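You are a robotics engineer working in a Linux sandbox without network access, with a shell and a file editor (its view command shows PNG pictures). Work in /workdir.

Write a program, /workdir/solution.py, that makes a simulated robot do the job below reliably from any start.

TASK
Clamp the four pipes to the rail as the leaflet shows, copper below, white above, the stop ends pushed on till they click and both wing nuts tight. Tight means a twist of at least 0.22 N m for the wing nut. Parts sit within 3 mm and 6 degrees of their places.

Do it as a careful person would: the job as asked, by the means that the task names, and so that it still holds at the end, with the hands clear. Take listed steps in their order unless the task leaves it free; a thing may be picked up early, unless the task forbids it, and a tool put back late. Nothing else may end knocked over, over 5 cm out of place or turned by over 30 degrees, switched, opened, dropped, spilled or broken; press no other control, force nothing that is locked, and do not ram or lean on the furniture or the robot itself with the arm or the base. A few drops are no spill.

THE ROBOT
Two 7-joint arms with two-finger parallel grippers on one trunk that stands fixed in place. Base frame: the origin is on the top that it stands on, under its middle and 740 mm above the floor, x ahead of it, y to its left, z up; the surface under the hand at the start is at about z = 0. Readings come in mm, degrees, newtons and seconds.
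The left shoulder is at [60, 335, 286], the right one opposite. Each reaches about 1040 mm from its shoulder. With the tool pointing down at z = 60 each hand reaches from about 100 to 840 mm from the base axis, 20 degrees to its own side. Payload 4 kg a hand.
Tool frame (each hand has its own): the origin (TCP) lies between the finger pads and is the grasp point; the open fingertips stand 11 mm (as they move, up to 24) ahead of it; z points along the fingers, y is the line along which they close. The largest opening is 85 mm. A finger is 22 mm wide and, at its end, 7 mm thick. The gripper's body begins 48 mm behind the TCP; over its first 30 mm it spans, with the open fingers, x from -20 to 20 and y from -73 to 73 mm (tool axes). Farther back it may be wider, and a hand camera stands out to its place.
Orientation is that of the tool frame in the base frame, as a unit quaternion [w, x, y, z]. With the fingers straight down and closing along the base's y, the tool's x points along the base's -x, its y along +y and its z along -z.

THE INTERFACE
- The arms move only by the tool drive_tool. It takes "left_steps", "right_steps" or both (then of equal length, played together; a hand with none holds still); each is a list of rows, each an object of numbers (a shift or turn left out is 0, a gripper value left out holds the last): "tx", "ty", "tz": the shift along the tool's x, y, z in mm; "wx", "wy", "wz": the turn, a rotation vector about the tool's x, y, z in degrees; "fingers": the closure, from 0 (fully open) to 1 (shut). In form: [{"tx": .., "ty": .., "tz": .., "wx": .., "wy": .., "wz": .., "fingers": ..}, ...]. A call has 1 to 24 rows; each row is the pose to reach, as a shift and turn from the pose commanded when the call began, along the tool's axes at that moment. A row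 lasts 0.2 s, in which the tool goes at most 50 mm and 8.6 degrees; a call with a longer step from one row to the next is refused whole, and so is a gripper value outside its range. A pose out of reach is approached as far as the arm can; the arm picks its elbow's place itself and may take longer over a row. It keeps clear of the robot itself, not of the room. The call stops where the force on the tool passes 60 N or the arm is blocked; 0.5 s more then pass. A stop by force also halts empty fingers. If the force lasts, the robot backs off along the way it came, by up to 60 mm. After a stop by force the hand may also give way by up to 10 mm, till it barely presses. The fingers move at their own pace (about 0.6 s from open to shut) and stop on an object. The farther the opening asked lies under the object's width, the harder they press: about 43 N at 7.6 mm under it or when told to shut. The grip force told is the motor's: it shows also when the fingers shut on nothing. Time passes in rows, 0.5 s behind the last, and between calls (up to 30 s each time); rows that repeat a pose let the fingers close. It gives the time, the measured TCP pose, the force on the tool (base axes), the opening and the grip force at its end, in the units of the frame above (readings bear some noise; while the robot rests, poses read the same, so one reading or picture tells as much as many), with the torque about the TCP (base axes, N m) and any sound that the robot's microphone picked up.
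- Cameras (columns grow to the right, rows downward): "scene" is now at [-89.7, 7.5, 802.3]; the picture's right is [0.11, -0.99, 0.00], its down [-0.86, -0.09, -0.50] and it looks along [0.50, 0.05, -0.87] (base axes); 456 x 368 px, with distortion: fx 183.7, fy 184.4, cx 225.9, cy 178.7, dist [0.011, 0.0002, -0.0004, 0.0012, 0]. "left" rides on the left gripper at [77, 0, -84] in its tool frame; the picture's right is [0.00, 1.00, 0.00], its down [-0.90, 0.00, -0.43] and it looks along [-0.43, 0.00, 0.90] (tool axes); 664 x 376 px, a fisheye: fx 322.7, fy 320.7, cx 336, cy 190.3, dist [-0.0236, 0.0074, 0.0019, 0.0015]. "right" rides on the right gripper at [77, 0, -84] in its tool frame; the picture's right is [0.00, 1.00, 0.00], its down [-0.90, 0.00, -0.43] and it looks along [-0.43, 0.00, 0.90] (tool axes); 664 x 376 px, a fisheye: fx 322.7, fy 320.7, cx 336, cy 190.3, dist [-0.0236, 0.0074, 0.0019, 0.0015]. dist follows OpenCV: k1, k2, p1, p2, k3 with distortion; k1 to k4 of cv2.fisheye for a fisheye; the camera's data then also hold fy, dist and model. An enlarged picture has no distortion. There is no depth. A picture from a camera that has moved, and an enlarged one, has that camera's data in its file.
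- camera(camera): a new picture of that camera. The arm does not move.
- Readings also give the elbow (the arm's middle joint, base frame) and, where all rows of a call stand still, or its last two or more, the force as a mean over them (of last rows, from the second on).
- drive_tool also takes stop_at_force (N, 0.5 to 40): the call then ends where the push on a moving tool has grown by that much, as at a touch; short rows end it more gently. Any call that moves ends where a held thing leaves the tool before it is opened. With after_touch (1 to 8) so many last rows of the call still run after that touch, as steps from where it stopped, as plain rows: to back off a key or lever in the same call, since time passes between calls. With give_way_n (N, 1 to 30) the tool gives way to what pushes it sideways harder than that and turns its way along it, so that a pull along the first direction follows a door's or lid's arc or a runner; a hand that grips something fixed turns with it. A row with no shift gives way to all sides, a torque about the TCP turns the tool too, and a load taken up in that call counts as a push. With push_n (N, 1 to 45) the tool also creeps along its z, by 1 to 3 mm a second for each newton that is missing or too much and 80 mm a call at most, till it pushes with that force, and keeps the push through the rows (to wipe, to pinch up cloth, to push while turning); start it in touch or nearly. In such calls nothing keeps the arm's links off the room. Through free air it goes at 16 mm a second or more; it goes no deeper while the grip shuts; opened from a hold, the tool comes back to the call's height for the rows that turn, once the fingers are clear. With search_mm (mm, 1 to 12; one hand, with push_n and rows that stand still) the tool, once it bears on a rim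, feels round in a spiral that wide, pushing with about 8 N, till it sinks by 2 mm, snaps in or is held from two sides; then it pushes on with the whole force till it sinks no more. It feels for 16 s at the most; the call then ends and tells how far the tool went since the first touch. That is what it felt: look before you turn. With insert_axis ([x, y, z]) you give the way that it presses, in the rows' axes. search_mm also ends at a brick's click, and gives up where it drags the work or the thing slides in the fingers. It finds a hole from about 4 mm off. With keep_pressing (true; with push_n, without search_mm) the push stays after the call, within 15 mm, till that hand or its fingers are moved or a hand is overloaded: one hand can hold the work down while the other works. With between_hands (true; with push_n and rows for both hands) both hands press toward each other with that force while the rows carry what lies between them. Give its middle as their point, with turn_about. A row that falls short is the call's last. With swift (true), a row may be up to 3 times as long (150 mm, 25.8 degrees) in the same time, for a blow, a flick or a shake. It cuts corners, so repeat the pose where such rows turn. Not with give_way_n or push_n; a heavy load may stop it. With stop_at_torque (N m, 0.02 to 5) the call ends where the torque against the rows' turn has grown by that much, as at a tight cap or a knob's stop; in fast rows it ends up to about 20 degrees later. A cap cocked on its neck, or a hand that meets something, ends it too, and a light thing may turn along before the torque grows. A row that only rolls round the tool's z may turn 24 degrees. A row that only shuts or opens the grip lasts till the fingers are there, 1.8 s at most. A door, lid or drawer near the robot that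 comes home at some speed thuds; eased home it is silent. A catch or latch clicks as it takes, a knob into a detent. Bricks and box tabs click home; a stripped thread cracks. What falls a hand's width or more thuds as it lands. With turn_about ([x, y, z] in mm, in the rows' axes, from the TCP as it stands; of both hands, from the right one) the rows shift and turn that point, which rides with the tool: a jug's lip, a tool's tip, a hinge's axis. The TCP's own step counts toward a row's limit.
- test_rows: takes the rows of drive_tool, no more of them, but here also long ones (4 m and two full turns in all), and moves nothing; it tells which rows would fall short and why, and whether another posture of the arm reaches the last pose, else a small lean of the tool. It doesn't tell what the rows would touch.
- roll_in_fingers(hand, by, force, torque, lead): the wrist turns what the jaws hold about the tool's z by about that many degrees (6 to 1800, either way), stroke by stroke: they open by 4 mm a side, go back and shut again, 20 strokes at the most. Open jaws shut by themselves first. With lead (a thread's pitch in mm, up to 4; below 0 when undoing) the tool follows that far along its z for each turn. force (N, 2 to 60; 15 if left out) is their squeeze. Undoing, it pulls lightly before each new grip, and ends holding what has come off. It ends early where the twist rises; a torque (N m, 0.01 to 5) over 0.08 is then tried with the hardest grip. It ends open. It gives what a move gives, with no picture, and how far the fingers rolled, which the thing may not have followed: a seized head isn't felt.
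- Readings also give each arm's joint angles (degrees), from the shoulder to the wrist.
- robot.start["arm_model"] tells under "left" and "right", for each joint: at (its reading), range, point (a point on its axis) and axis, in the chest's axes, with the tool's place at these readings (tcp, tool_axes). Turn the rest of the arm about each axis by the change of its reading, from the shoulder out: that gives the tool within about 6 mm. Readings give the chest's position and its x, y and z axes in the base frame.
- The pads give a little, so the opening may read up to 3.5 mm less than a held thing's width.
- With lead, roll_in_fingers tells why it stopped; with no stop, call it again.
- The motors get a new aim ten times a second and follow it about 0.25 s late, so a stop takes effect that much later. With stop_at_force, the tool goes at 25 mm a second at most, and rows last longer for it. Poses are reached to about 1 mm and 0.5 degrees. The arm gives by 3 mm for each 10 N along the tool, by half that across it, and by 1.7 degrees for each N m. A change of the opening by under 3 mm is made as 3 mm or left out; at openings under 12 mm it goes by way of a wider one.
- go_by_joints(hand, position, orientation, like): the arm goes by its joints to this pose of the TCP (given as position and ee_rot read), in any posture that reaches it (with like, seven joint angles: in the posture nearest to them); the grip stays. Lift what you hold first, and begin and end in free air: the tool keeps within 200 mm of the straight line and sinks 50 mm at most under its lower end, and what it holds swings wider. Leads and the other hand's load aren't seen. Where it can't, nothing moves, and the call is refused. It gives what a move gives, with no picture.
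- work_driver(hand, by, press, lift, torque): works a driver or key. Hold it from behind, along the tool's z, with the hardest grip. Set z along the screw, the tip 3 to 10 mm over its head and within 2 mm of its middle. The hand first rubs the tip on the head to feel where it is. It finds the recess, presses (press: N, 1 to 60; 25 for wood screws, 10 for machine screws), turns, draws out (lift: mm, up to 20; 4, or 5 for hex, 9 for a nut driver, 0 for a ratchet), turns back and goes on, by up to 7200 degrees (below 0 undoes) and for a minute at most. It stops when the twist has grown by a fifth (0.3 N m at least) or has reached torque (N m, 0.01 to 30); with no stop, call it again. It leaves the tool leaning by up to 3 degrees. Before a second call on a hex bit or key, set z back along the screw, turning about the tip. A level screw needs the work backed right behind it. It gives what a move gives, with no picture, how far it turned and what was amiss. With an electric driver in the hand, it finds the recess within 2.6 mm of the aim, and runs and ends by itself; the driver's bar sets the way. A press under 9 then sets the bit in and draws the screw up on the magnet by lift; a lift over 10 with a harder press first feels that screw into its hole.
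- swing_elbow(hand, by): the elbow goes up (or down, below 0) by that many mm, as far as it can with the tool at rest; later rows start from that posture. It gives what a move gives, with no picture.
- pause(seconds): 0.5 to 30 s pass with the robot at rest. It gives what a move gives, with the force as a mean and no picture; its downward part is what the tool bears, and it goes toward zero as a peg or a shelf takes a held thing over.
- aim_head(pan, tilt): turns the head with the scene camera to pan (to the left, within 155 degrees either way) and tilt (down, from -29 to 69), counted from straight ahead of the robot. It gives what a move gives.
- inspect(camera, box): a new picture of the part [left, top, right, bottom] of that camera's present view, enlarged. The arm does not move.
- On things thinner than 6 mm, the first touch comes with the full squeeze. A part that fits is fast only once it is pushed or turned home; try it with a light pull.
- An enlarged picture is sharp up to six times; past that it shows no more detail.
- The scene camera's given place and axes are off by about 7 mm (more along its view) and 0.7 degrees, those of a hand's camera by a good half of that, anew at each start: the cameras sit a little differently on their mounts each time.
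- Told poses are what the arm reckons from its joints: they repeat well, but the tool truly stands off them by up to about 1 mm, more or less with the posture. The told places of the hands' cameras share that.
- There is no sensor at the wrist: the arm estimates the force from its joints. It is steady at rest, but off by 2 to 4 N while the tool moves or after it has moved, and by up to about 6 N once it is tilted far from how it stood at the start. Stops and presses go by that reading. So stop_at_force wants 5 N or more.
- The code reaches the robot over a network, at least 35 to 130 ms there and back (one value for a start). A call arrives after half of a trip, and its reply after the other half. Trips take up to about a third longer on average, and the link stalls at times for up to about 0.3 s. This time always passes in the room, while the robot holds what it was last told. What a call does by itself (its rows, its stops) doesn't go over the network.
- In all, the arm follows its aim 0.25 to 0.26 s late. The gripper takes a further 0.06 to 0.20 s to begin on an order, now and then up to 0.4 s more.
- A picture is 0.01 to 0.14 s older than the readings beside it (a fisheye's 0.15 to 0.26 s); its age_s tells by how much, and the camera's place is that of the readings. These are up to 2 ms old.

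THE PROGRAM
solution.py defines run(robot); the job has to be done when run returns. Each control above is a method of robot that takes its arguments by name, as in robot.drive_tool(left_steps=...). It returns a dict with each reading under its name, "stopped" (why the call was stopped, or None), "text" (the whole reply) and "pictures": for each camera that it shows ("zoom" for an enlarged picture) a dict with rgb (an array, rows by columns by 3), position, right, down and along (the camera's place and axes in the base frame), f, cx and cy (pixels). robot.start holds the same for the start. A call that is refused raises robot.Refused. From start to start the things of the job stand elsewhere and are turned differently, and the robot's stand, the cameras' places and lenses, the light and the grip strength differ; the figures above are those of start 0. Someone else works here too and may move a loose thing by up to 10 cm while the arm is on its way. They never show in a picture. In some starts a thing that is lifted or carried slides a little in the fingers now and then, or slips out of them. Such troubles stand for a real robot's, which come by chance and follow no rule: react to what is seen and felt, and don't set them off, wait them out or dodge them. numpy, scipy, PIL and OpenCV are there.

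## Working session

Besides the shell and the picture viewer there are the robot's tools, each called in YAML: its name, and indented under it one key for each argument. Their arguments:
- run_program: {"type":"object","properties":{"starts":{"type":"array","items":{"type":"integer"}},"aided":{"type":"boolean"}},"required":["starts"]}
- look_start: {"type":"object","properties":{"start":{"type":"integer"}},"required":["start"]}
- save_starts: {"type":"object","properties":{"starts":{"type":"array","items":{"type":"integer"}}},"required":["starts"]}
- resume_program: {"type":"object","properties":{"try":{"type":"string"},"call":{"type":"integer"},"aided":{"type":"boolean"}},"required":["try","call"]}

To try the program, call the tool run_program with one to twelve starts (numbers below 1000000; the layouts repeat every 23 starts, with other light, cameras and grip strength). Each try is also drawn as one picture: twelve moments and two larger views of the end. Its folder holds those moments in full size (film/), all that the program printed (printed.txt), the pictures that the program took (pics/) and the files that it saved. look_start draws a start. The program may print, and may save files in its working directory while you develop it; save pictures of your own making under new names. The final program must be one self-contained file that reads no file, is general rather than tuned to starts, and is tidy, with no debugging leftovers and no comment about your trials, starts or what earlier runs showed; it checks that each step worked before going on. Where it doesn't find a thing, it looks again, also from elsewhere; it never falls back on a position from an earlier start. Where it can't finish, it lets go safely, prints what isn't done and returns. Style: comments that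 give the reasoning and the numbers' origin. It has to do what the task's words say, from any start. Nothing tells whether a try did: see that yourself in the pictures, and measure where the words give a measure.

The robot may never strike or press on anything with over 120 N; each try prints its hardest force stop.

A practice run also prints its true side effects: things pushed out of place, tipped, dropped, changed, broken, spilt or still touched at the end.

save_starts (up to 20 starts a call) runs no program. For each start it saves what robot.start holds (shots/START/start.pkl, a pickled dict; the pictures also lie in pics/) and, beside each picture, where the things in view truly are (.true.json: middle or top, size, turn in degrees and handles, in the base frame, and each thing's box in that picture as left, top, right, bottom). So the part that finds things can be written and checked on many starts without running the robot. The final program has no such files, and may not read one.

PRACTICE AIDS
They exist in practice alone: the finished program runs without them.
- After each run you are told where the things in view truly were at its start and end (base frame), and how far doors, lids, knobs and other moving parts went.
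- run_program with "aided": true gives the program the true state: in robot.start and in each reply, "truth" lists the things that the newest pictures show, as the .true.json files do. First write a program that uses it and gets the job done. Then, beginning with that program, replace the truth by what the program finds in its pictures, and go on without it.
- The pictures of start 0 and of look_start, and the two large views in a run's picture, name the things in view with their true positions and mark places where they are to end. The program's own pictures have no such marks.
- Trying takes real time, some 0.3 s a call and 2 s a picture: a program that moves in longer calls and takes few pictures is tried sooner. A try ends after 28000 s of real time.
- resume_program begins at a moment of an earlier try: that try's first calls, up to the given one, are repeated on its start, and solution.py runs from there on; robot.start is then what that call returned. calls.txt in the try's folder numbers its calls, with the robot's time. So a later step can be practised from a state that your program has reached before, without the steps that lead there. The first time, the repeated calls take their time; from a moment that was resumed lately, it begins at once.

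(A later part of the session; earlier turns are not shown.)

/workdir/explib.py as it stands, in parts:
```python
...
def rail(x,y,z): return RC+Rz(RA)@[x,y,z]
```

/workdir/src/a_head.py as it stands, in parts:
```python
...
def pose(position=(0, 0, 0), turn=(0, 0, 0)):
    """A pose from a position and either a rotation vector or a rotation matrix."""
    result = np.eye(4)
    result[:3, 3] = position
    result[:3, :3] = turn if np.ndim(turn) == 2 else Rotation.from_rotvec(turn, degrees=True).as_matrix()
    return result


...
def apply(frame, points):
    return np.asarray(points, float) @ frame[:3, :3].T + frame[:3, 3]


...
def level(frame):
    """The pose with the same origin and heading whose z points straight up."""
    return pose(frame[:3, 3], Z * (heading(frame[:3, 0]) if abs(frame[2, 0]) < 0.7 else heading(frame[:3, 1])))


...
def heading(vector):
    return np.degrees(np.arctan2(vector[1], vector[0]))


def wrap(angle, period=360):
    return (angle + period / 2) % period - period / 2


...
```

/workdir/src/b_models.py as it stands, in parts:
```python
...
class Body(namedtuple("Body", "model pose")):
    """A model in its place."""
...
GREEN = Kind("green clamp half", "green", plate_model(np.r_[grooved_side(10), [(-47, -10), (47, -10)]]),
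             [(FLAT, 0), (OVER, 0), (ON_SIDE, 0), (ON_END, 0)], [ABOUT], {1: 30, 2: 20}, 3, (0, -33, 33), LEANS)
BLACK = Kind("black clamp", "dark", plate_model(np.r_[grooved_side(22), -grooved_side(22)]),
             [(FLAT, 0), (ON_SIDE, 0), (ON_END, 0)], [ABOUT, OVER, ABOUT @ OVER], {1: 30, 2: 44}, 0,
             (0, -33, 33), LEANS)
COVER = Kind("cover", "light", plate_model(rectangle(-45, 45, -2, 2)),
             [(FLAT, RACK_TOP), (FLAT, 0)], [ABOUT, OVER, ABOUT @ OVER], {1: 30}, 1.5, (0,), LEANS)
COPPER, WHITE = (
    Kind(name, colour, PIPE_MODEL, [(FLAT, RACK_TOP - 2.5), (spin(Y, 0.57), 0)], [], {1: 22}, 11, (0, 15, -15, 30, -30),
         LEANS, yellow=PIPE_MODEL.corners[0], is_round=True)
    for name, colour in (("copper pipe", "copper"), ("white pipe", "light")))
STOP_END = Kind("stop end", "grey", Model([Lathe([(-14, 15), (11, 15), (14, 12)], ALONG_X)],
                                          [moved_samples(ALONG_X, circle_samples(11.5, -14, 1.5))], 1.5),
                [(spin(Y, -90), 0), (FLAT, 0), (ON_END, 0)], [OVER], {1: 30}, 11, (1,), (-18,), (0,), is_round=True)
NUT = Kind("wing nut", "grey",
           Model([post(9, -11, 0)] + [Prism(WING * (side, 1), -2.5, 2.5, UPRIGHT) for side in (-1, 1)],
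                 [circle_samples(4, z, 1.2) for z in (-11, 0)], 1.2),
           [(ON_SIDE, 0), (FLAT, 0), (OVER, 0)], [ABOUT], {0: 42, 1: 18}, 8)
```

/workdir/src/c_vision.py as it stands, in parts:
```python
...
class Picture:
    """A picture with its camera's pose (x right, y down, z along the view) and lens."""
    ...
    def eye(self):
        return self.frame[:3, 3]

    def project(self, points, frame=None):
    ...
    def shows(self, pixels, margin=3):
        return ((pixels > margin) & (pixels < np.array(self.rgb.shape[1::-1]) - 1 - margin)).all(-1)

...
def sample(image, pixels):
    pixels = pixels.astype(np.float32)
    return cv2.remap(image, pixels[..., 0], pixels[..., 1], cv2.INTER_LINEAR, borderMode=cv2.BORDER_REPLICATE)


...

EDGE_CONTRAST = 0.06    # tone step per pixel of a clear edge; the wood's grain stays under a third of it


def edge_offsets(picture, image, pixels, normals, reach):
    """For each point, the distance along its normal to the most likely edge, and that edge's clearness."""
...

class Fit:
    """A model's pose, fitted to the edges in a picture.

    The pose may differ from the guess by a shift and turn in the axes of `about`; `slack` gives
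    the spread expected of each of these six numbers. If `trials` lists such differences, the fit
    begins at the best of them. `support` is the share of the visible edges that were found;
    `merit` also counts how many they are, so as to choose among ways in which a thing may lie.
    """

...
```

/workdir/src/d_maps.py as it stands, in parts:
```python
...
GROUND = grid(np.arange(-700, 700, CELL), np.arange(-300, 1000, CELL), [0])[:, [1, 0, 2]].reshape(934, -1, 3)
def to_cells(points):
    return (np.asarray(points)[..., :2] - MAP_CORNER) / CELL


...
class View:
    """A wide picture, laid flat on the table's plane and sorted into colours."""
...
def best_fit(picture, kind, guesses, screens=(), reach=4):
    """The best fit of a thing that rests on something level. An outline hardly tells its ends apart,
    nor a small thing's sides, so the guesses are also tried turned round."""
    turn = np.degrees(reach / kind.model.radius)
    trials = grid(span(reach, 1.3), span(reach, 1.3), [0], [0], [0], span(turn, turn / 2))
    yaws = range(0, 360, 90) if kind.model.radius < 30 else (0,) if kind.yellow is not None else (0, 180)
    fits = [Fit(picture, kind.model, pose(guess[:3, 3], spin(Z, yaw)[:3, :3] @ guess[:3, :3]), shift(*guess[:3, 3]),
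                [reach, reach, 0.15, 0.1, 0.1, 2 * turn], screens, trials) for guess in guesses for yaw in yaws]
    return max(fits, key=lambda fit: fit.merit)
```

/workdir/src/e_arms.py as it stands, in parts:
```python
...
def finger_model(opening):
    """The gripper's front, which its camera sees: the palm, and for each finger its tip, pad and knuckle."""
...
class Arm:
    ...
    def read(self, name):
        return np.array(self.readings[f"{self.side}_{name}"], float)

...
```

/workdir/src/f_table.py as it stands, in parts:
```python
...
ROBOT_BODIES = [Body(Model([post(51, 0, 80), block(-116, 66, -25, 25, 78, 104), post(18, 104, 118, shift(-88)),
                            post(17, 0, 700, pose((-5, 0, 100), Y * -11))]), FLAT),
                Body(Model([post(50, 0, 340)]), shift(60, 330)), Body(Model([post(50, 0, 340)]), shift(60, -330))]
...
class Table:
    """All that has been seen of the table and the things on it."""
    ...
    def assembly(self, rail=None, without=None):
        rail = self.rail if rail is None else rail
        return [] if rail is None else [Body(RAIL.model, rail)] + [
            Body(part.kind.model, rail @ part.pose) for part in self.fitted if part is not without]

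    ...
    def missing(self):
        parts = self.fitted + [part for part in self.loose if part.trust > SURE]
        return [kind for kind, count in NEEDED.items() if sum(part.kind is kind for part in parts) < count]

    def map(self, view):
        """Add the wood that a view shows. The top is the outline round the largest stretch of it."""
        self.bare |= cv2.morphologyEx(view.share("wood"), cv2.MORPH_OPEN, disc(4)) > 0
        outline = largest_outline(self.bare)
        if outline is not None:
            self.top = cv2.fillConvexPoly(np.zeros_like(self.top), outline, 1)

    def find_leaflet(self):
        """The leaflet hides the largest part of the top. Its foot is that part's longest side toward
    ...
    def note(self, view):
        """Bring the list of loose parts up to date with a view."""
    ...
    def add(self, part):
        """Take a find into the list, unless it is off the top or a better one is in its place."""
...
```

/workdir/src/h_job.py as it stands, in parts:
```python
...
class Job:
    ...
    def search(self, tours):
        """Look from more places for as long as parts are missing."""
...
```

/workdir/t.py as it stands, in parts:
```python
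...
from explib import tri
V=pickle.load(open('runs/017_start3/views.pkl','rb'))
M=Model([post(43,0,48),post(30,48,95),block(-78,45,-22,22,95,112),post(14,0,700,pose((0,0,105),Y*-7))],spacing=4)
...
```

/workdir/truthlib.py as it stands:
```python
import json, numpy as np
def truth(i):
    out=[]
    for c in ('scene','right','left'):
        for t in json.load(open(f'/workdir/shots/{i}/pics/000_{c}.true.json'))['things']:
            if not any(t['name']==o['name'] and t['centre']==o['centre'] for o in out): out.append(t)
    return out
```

```bash
cd /workdir; python - <<'E'
s=open('/workdir/src/d_maps.py').read()
s=s.replace("[reach, reach, 0.15, 0.1, 0.1, 2 * turn]","[reach, reach, FIXED, FIXED, FIXED, 2 * turn]")
open('/workdir/src/d_maps.py','w').write(s)
s=open('/workdir/src/c_vision.py').read()
s=s.replace("class Fit:","FIXED = 0.001           # the slack of what may not change\n\n\nclass Fit:")
s=s.replace("a third of it\n\n\ndef edge_offsets","a third of it\n\n\ndef edge_offsets")
open('/workdir/src/c_vision.py','w').write(s)
E
cat > ev.py <<'E'
from dev import *
from truthlib import truth
import re,time
NAMES={GREEN:'green',BLACK:'black',COVER:'clamp cover',COPPER:'copper',WHITE:'white',STOP_END:'pipe stop',NUT:'wing'}
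def build(run,n=None,verbose=False):
    shots,cal=pickle.load(open(run+'/views.pkl','rb'))
    T=Table(); T.rail=level(cal['left'][1]); T.rail[2,3]=0
    def view(s):
        v=View(Picture(s[1],cal[s[0]][0]),ROBOT_BODIES+[Body(finger_model(s[3]),s[2])]); T.map(v); return v
    views=[view(s) for s in shots[:6]]; T.find_leaflet()
    for v in views: T.note(v)
    k=6
    for s in shots[6:n]:
        if T.missing(): views.append(view(s)); T.note(views[-1]); k+=1
    return T,views,k
def report(run,T,k):
    i=int(re.search(r'start(\d+)',run).group(1))%23; tr=truth(i); used=set(); out=[]
    for t in tr:
        c=[p for p in T.loose if t['name'].startswith(NAMES[p.kind]) and np.linalg.norm(p.pose[:2,3]-t['centre'][:2])<15]
        if not c: out.append(f"MISS {t['name'][:10]} {t['centre']}"); continue
        p=c[0]; used.add(id(p)); e=np.linalg.norm(p.pose[:3,3]-t['centre'])
        bad=p.kind is GREEN and abs(p.pose[2,2]-(1 if t['tilt']<90 else -1))>.5 or p.kind is STOP_END and p.pose[2,0]<.5 or p.kind is NUT and (abs(p.pose[2,1])<.5 or abs(wrap(heading(p.pose[:3,2])-t['yaw']+90))>20)
        if e>3 or bad or p.trust<.5: out.append(f"{p.kind.name[:6]} e{e:.1f} t{p.trust:.2f}{' REST' if bad else ''}")
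    for p in T.loose:
        if id(p) not in used and not (p.kind is STOP_END and p.trust>.6): out.append(f"extra {p.kind.name[:6]} {p.pose[:2,3].round()} t{p.trust:.2f}")
    print(i,k,[x.name for x in T.missing()],'; '.join(out))
def picture(T,views):
    im=np.zeros(GROUND.shape,np.uint8); best=np.full(GROUND.shape[:2],1e9)
    for v in views:
        d=np.linalg.norm(GROUND[...,:2]-v.eye[:2],axis=2)+1000*(v.open==0); px=v.picture.project(GROUND); d+=5000*~v.picture.shows(px)
        m=d<best; best[m]=d[m]; im[m]=sample(v.picture.rgb,px)[...,::-1][m]
    im[T.top==0]//=2
    for b,col in [(b,(255,0,0)) for b in T.leaflet+T.stands+T.assembly()]+[(p.body,(0,0,255)) for p in T.loose]:
        for c in b.model.corners: cv2.polylines(im,[cv2.convexHull(to_cells(apply(b.pose,c)).round().astype(np.int32))],True,col,1)
    return im[::-1]
if __name__=='__main__':
    for run in sys.argv[1:]:
        t=time.time(); T,views,k=build(run); print(f'{time.time()-t:.0f}s',end=' '); report(run,T,k); cv2.imwrite(run+'/map.png',picture(T,views))
E
python -m cProfile -s tottime ev.py runs/018_start3 runs/018_start5 | head -32; python - <<'E'
import cv2,numpy as np
cv2.imwrite('/workdir/pics/m1.png',np.hstack([cv2.imread(f'/workdir/runs/018_start{i}/map.png')[150:] for i in (3,5)]))
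E
```

```text
87s 3 16 [] green  e6.0 t0.63; copper e17.6 t0.76; white  e16.8 t0.86; extra cover [ 618. -357.] t0.61; extra cover [ 18. 225.] t0.55; extra wing n [ 720. -608.] t0.23; extra cover [ 523. -505.] t0.51; extra wing n [460.  25.] t0.23; extra wing n [  50. -118.] t0.74; extra cover [ 69. 180.] t0.63; extra copper [ 534. -347.] t0.53; extra cover [ 54. 195.] t0.44; extra copper [ 492. -285.] t0.71; extra cover [ 73. 182.] t0.60
100s 5 18 ['white pipe'] MISS copper pip [675.0, -241.0, 25.0]; MISS copper pip [729.0, -268.0, 25.0]; MISS white pipe [837.0, -321.0, 25.0]; extra copper [ 675. -257.] t0.76; extra copper [ 731. -285.] t0.73; extra wing n [238. 303.] t0.27; extra cover [534. -32.] t0.34; extra cover [ 806. -426.] t0.50; extra cover [215. 282.] t0.68; extra wing n [ 794. -450.] t0.39; extra wing n [339. -43.] t0.38; extra stop e [224. 214.] t0.42
         69672010 function calls (69655755 primitive calls) in 190.694 seconds

   Ordered by: internal time

   ncalls  tottime  percall  cumtime  percall filename:lineno(function)
   402292   49.435    0.000   80.595    0.000 d_maps.py:98(mean)
   479881   26.144    0.000   26.144    0.000 {remap}
  1679952   14.568    0.000   14.568    0.000 {method 'reduce' of 'numpy.ufunc' objects}
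   172056    7.975    0.000   22.382    0.000 c_vision.py:25(project)
   950273    7.728    0.000   10.756    0.000 _index_tricks_impl.py:344(__getitem__)
  1036736    7.129    0.000    7.314    0.000 a_head.py:55(apply)
      374    6.101    0.016    6.101    0.016 {dilate}
  1173135    5.807    0.000   14.085    0.000 _linalg.py:2623(norm)
   597911    3.577    0.000    5.152    0.000 a_head.py:35(pose)
   365686    3.206    0.000   13.683    0.000 b_models.py:3(line_samples)
   860280    3.113    0.000    3.113    0.000 c_vision.py:31(<genexpr>)
   405628    3.040    0.000    4.132    0.000 d_maps.py:56(flat)
   176290    2.725    0.000   16.028    0.000 d_maps.py:21(halo)
    23560    2.632    0.000    6.603    0.000 c_vision.py:73(edge_offsets)
   383574    2.574    0.000    3.726    0.000 function_base.py:26(linspace)
   893329    2.434    0.000    2.434    0.000 {method 'astype' of 'numpy.ndarray' objects}
     3698    1.972    0.001  108.453    0.029 d_maps.py:84(match)
    11920    1.959    0.000    2.170    0.000 b_models.py:49(contains)
     2356    1.843    0.001   17.719    0.008 c_vision.py:128(best_trial)
   409440    1.756    0.000    6.022    0.000 _methods.py:117(_mean)
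      340    1.426    0.004    1.426    0.004 {GaussianBlur}
   365686    1.418    0.000    2.422    0.000 _shape_base_impl.py:1211(tile)
     9424    1.343    0.000    5.490    0.001 b_models.py:143(hides)
    35408    1.221    0.000    4.041    0.000 c_vision.py:34(shows)
    21204    1.064    0.000   19.149    0.001 c_vision.py:140(improve)
```

View /workdir/pics/m1.png

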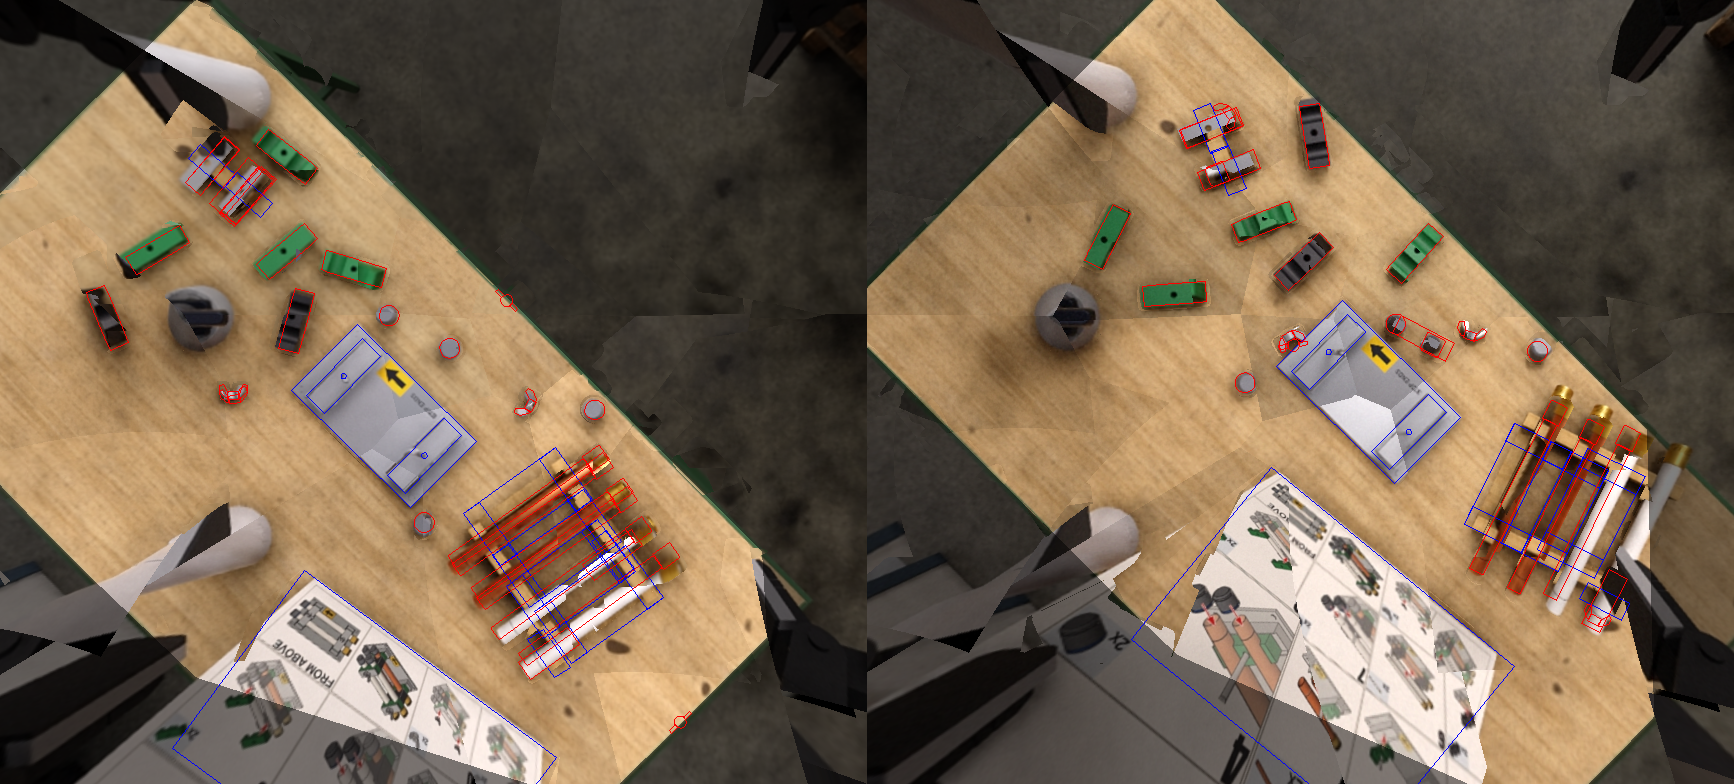

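```bash
cd /workdir && wc -l src/*.py && cat src/a_head.py src/b_models.py
```

```text
  104 src/a_head.py
  265 src/b_models.py
  169 src/c_vision.py
  150 src/d_maps.py
  179 src/e_arms.py
  103 src/f_table.py
  161 src/h_job.py
 1131 total
"""Clamp four pipes to the rail, in the ten steps of the leaflet.

Each hand camera is first calibrated on the rail. Loose parts are found by colour and
outline, and measured by fitting the edges of their models to enlarged pictures. A part
that lies the wrong way up is turned in quarter turns on the table before it is fitted.
Every step is checked by touch, sound or sight, and tried again if it went wrong.

Units are mm, degrees and newtons. A pose is a 4 x 4 matrix in the base frame.
"""
import contextlib
import copy
import functools
import itertools
from collections import namedtuple

import cv2
import numpy as np
from scipy.optimize import least_squares
from scipy.spatial.transform import Rotation


class Setback(Exception):
    """A step went wrong in a way that another try may mend."""


class OutOfReach(Setback):
    """An arm has no way to a pose; it hasn't moved."""


# ---------------------------------------------------------------------------- geometry

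X, Y, Z = np.eye(3)


def pose(position=(0, 0, 0), turn=(0, 0, 0)):
    """A pose from a position and either a rotation vector or a rotation matrix."""
    result = np.eye(4)
    result[:3, 3] = position
    result[:3, :3] = turn if np.ndim(turn) == 2 else Rotation.from_rotvec(turn, degrees=True).as_matrix()
    return result


def shift(x=0.0, y=0.0, z=0.0):
    return pose((x, y, z))


def spin(axis, angle):
    return pose(turn=axis * float(angle))


def inverse(frame):
    return pose(-frame[:3, :3].T @ frame[:3, 3], frame[:3, :3].T)


def apply(frame, points):
    return np.asarray(points, float) @ frame[:3, :3].T + frame[:3, 3]


def twist(frame):
    """The six numbers of a pose: its shift and its rotation vector."""
    return np.r_[frame[:3, 3], Rotation.from_matrix(frame[:3, :3]).as_rotvec(degrees=True)]


def untwist(numbers):
    return pose(numbers[:3], numbers[3:])


def blend(start, end, share):
    """The pose that lies the given share of the way from one pose to another."""
    return start @ untwist(share * twist(inverse(start) @ end))


def level(frame):
    """The pose with the same origin and heading whose z points straight up."""
    return pose(frame[:3, 3], Z * (heading(frame[:3, 0]) if abs(frame[2, 0]) < 0.7 else heading(frame[:3, 1])))


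def gap(first, second):
    """The distance and the angle between two poses."""
    numbers = twist(inverse(first) @ second)
    return np.linalg.norm(numbers[:3]), np.linalg.norm(numbers[3:])


def heading(vector):
    return np.degrees(np.arctan2(vector[1], vector[0]))


def wrap(angle, period=360):
    return (angle + period / 2) % period - period / 2


def unit(vectors):
    return vectors / np.maximum(np.linalg.norm(vectors, axis=-1, keepdims=True), 1e-9)


def grid(*axes):
    """Every combination of the values given for each axis, one a row."""
    return np.stack(np.meshgrid(*axes, indexing="ij"), -1).reshape(-1, len(axes)).astype(float)


def span(limit, step):
    return np.arange(-limit, limit + step / 2, step)


# ------------------------------------------------------------------------------ models

def line_samples(start, end, spacing):
    """Points and tangents along an edge; its very ends belong to two edges and are left out."""
    count = max(1, round(np.linalg.norm(end - start) / spacing))
    shares = (np.arange(count)[:, None] + 0.5) / count
    return np.c_[start + shares * (end - start), np.tile(unit(end - start), (count, 1))]


def circle_samples(radius, height, spacing):
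    angles = np.linspace(0, 2 * np.pi, max(12, round(2 * np.pi * radius / spacing)), endpoint=False)
    cos, sin = np.cos(angles), np.sin(angles)
    return np.c_[radius * cos, radius * sin, 0 * cos + height, -sin, cos, 0 * cos]


def moved_samples(frame, samples):
    return np.c_[apply(frame, samples[:, :3]), samples[:, 3:] @ frame[:3, :3].T]


class Solid:
    """A body that lies between the corners `low` and `high` of its own frame."""

    def __init__(self, low, high, frame):
        self.low, self.high, self.frame = np.array(low, float), np.array(high, float), frame

    def overshoot(self, points):
        return np.maximum(self.low - points, points - self.high)

    def distance(self, points):
        """How far the points lie outside the bounds; negative inside."""
        overshoot = self.overshoot(points)
        return np.linalg.norm(np.maximum(overshoot, 0), axis=1) + np.minimum(overshoot.max(1), 0)

    def skin(self, spacing):
        points = grid(*[np.linspace(a, b, int((b - a) / spacing) + 2) for a, b in zip(self.low, self.high)])
        return points[((points == self.low) | (points == self.high)).any(1)]


class Prism(Solid):
    """An outline in the xy plane of a frame, drawn out along z."""

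    def __init__(self, outline, bottom, top, frame=np.eye(4)):
        self.outline = np.array(outline, float)
        super().__init__([*self.outline.min(0), bottom], [*self.outline.max(0), top], frame)

    def loops(self):
        return [np.c_[self.outline, np.full(len(self.outline), z)] for z in (self.low[2], self.high[2])]

    def contains(self, points):
        """Even-odd rule: a ray along x from an inner point crosses the outline an odd number of times."""
        x, y = points[..., 0], points[..., 1]
        inside = np.zeros(x.shape, bool)
        for (x0, y0), (x1, y1) in zip(self.outline, np.roll(self.outline, 1, 0)):
            if y0 != y1:
                inside ^= ((y0 > y) != (y1 > y)) & (x < x0 + (y - y0) * (x1 - x0) / (y1 - y0))
        return inside

    def edges(self, eye, spacing):
        bottom, top = self.loops()
        sides = unit(np.roll(self.outline, -1, 0) - self.outline)
        sharp = (sides * np.roll(sides, 1, 0)).sum(1) < np.cos(np.radians(30))
        lines = [pair for loop in (bottom, top) for pair in zip(loop, np.roll(loop, -1, 0))]
        lines += zip(bottom[sharp], top[sharp])
        return np.vstack([line_samples(start, end, spacing) for start, end in lines])


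class Lathe(Solid):
    """A round body about the z axis of a frame, from pairs of height and radius."""

    def __init__(self, profile, frame=np.eye(4)):
        self.profile = np.array(profile, float)
        self.radius = self.profile[:, 1].max()
        super().__init__([-self.radius, -self.radius, profile[0][0]], [self.radius, self.radius, profile[-1][0]], frame)

    def overshoot(self, points):
        return np.c_[np.hypot(points[:, 0], points[:, 1]) - self.radius, super().overshoot(points)[:, 2]]

    def skin(self, spacing):
        points = super().skin(spacing)
        points[:, :2] /= np.maximum(np.hypot(points[:, :1], points[:, 1:2]) / self.radius, 1)
        return points

    def loops(self):
        return [circle_samples(radius, height, radius / 3)[:, :3] for height, radius in self.profile]

    def contains(self, points):
        return np.hypot(points[..., 0], points[..., 1]) < np.interp(points[..., 2], *self.profile.T) - 0.2

    def edges(self, eye, spacing):
        """The circles of the profile, and the lines where the view grazes its straight stretches."""
        found = [circle_samples(radius, height, spacing) for height, radius in self.profile]
        distance = np.hypot(eye[0], eye[1])
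        for (z0, r0), (z1, r1) in zip(self.profile, self.profile[1:]):
            if r0 == r1 and distance > r0:
                for side in (-1, 1):
                    angle = np.arctan2(eye[1], eye[0]) + side * np.arccos(r0 / distance)
                    foot = r0 * np.array([np.cos(angle), np.sin(angle), 0])
                    found.append(line_samples(foot + z0 * Z, foot + z1 * Z, spacing))
        return np.vstack(found)


def rectangle(x0, x1, y0, y1):
    return [(x0, y0), (x1, y0), (x1, y1), (x0, y1)]


def block(x0, x1, y0, y1, z0, z1, frame=np.eye(4)):
    return Prism(rectangle(x0, x1, y0, y1), z0, z1, frame)


def post(radius, bottom, top, frame=np.eye(4)):
    return Lathe([(bottom, radius), (top, radius)], frame)


class Model:
    """Solids, and marks on them (holes, printed lines) as points with tangents."""

    def __init__(self, solids, marks=(), spacing=2.0):
        self.solids, self.marks, self.spacing = solids, list(marks), spacing
        self.corners = [apply(solid.frame, np.vstack(solid.loops())) for solid in solids]
        self.points = np.vstack(self.corners)
        self.radius = np.linalg.norm(self.points, axis=1).max()

    def skins(self):
        """Points on each solid's surface, closer together on small solids, which get into tight places."""
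        return [apply(solid.frame, solid.skin(max(5, np.median(solid.high - solid.low) / 7))) for solid in self.solids]

    def core(self):
        """Some 80 points spread through the solids."""
        points = np.random.default_rng(0).uniform(self.points.min(0), self.points.max(0), (4000, 3))
        inside = np.zeros(len(points), bool)
        for solid in self.solids:
            local = apply(inverse(solid.frame), points)
            inside |= (solid.distance(local) < 0) & solid.contains(local)
        return points[inside][:80]

    def edges(self, eye):
        return np.vstack(self.marks + [
            moved_samples(solid.frame, solid.edges(apply(inverse(solid.frame), eye), self.spacing))
            for solid in self.solids])

    def hides(self, points, eye):
        """Which points the solids hide from the eye: each ray is probed where it crosses a solid's bounds."""
        hidden = np.zeros(len(points), bool)
        for solid in self.solids:
            back = inverse(solid.frame)
            origins = apply(back, points)
            rays = apply(back, eye) - origins
            rays[np.abs(rays) < 1e-9] = 1e-9
            # The bounds are drawn in a little, so that a solid doesn't hide its own edges.
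            bounds = np.stack([solid.low + 0.15 - origins, solid.high - 0.15 - origins]) / rays
            enter = np.maximum(bounds.min(0).max(1), 0.6 / np.linalg.norm(rays, axis=1))
            leave = np.minimum(bounds.max(0).min(1), 1)
            hit = np.flatnonzero((enter < leave) & ~hidden)
            if len(hit):
                shares = enter[hit, None] + (leave - enter)[hit, None] * np.linspace(0.02, 0.98, 16)
                hidden[hit] = solid.contains(origins[hit, None] + shares[..., None] * rays[hit, None]).any(1)
        return hidden


class Body(namedtuple("Body", "model pose")):
    """A model in its place."""

    @property
    def points(self):
        return apply(self.pose, np.vstack(self.model.skins))


AMPLE = 30.0    # a clearance beyond this is not told apart from it


def clearance(points, bodies):
    """The least distance from the points to the bodies."""
    least = AMPLE
    for model, place in bodies:
        near = points[np.linalg.norm(points - place[:3, 3], axis=1) < model.radius + AMPLE]
        if len(near):
            least = min(least, *[solid.distance(apply(inverse(place @ solid.frame), near)).min()
                                 for solid in model.solids])
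    return least


# ------------------------------------------------------------------------------- parts

# Sizes were measured in calibrated close-ups. A part's frame lies in its middle, with x along its
# length and z up. The rail's frame has x along its arrow and lies on the table under the plate's
# middle; the leaflet's view from above centres the pipes on it.
STUD_X, STUD_TOP, CHANNEL_Z = 85.0, 118.0, 22.0
PIPE_Y, PIPE_RADIUS, PIPE_END = 25.0, 11.0, 140.0
UPRIGHT = spin(X, 90)       # for an outline that is drawn in x and z
ALONG_X = spin(Y, 90)       # for a round body about x
LABEL = np.array([(x, y, 6.0) for x, y in rectangle(5, 55, -67, -37)])
WING = np.array([(8, -10), (12, -9), (21, 0.3), (21, 9), (15, 11), (8.5, 0)])


def grooved_side(height):
    """One long side of a clamp's outline, with a half-round groove for each pipe."""
    angles = np.radians(np.linspace(0, 180, 9))
    grooves = [(x + PIPE_RADIUS * np.cos(a), height - PIPE_RADIUS * np.sin(a))
               for x in (PIPE_Y, -PIPE_Y) for a in angles]
    return np.array([(47, height)] + grooves + [(-47, height)])


def plate_model(outline):
    """A clamp or a cover: 30 mm wide, with a hole for the stud."""
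    prism = Prism(outline, -15, 15, UPRIGHT)
    return Model([prism], [circle_samples(4.6, z, 1.2) for z in (prism.low[1], prism.high[1])])


def rail_model():
    lip = np.array([(19, 6), (19, 26.3), (17.3, 26.3), (15.8, CHANNEL_Z)])
    solids = [block(-125, 125, -70, 70, 0, 6)]
    for x in (-STUD_X, STUD_X):
        solids.append(Prism(np.r_[lip, lip[::-1] * (-1, 1)], -60, 60, shift(x) @ UPRIGHT))
        solids.append(Lathe([(CHANNEL_Z, 4), (STUD_TOP - 1, 4), (STUD_TOP, 3.1)], shift(x)))
    return Model(solids, [line_samples(a, b, 1.5) for a, b in zip(LABEL, np.roll(LABEL, 1, 0))], 3.0)


class Kind:
    """What is known of one sort of thing.

    rests: the ways in which it can lie, as pairs of a turn and the height of what it lies on.
    twins: the turns that leave it looking the same.
    widths: its width along each of its axes on which the fingers may close.
    dip: how far below its middle the fingertips reach when it is gripped to be fitted.
    offsets, pitches, facings: where along it, with what lean and from which end it may be gripped for that.
    yellow: the corners of a yellow patch, which tells its ends apart.
    """

    def __init__(self, name, colour, model, rests, twins=(), widths=None, dip=0, offsets=(0,),
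                 pitches=(0,), facings=(0, 180), yellow=None, is_round=False):
        self.name, self.colour, self.model, self.twins = name, colour, model, [np.eye(4), *twins]
        self.rests = [shift(z=floor - apply(turn, model.points)[:, 2].min()) @ turn for turn, floor in rests]
        self.widths, self.dip, self.offsets, self.pitches = widths, dip, offsets, pitches
        self.facings, self.yellow, self.is_round = facings, yellow, is_round


FLAT, ON_SIDE, ON_END = np.eye(4), spin(X, 90), spin(Y, 90)
OVER, ABOUT = spin(X, 180), spin(Z, 180)
RACK_TOP = 14.0     # the wooden rack under the pipes and the batten under the covers
LEANS = (0, -15, 15, -30, 30)
PIPE_MODEL = Model([post(13.5, -PIPE_END, -110, ALONG_X), post(PIPE_RADIUS, -110, PIPE_END, ALONG_X)], spacing=2.5)

RAIL = Kind("rail", "grey", rail_model(), [(FLAT, 0)], yellow=LABEL)
GREEN = Kind("green clamp half", "green", plate_model(np.r_[grooved_side(10), [(-47, -10), (47, -10)]]),
             [(FLAT, 0), (OVER, 0), (ON_SIDE, 0), (ON_END, 0)], [ABOUT], {1: 30, 2: 20}, 3, (0, -33, 33), LEANS)
BLACK = Kind("black clamp", "dark", plate_model(np.r_[grooved_side(22), -grooved_side(22)]),
             [(FLAT, 0), (ON_SIDE, 0), (ON_END, 0)], [ABOUT, OVER, ABOUT @ OVER], {1: 30, 2: 44}, 0,
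             (0, -33, 33), LEANS)
COVER = Kind("cover", "light", plate_model(rectangle(-45, 45, -2, 2)),
             [(FLAT, RACK_TOP), (FLAT, 0)], [ABOUT, OVER, ABOUT @ OVER], {1: 30}, 1.5, (0,), LEANS)
COPPER, WHITE = (
    Kind(name, colour, PIPE_MODEL, [(FLAT, RACK_TOP - 2.5), (spin(Y, 0.57), 0)], [], {1: 22}, 11, (0, 15, -15, 30, -30),
         LEANS, yellow=PIPE_MODEL.corners[0], is_round=True)
    for name, colour in (("copper pipe", "copper"), ("white pipe", "light")))
STOP_END = Kind("stop end", "grey", Model([Lathe([(-14, 15), (11, 15), (14, 12)], ALONG_X)],
                                          [moved_samples(ALONG_X, circle_samples(11.5, -14, 1.5))], 1.5),
                [(spin(Y, -90), 0), (FLAT, 0), (ON_END, 0)], [OVER], {1: 30}, 11, (1,), (-18,), (0,), is_round=True)
NUT = Kind("wing nut", "grey",
           Model([post(9, -11, 0)] + [Prism(WING * (side, 1), -2.5, 2.5, UPRIGHT) for side in (-1, 1)],
                 [circle_samples(4, z, 1.2) for z in (-11, 0)], 1.2),
           [(ON_SIDE, 0), (FLAT, 0), (OVER, 0)], [ABOUT], {0: 42, 1: 18}, 8)
```

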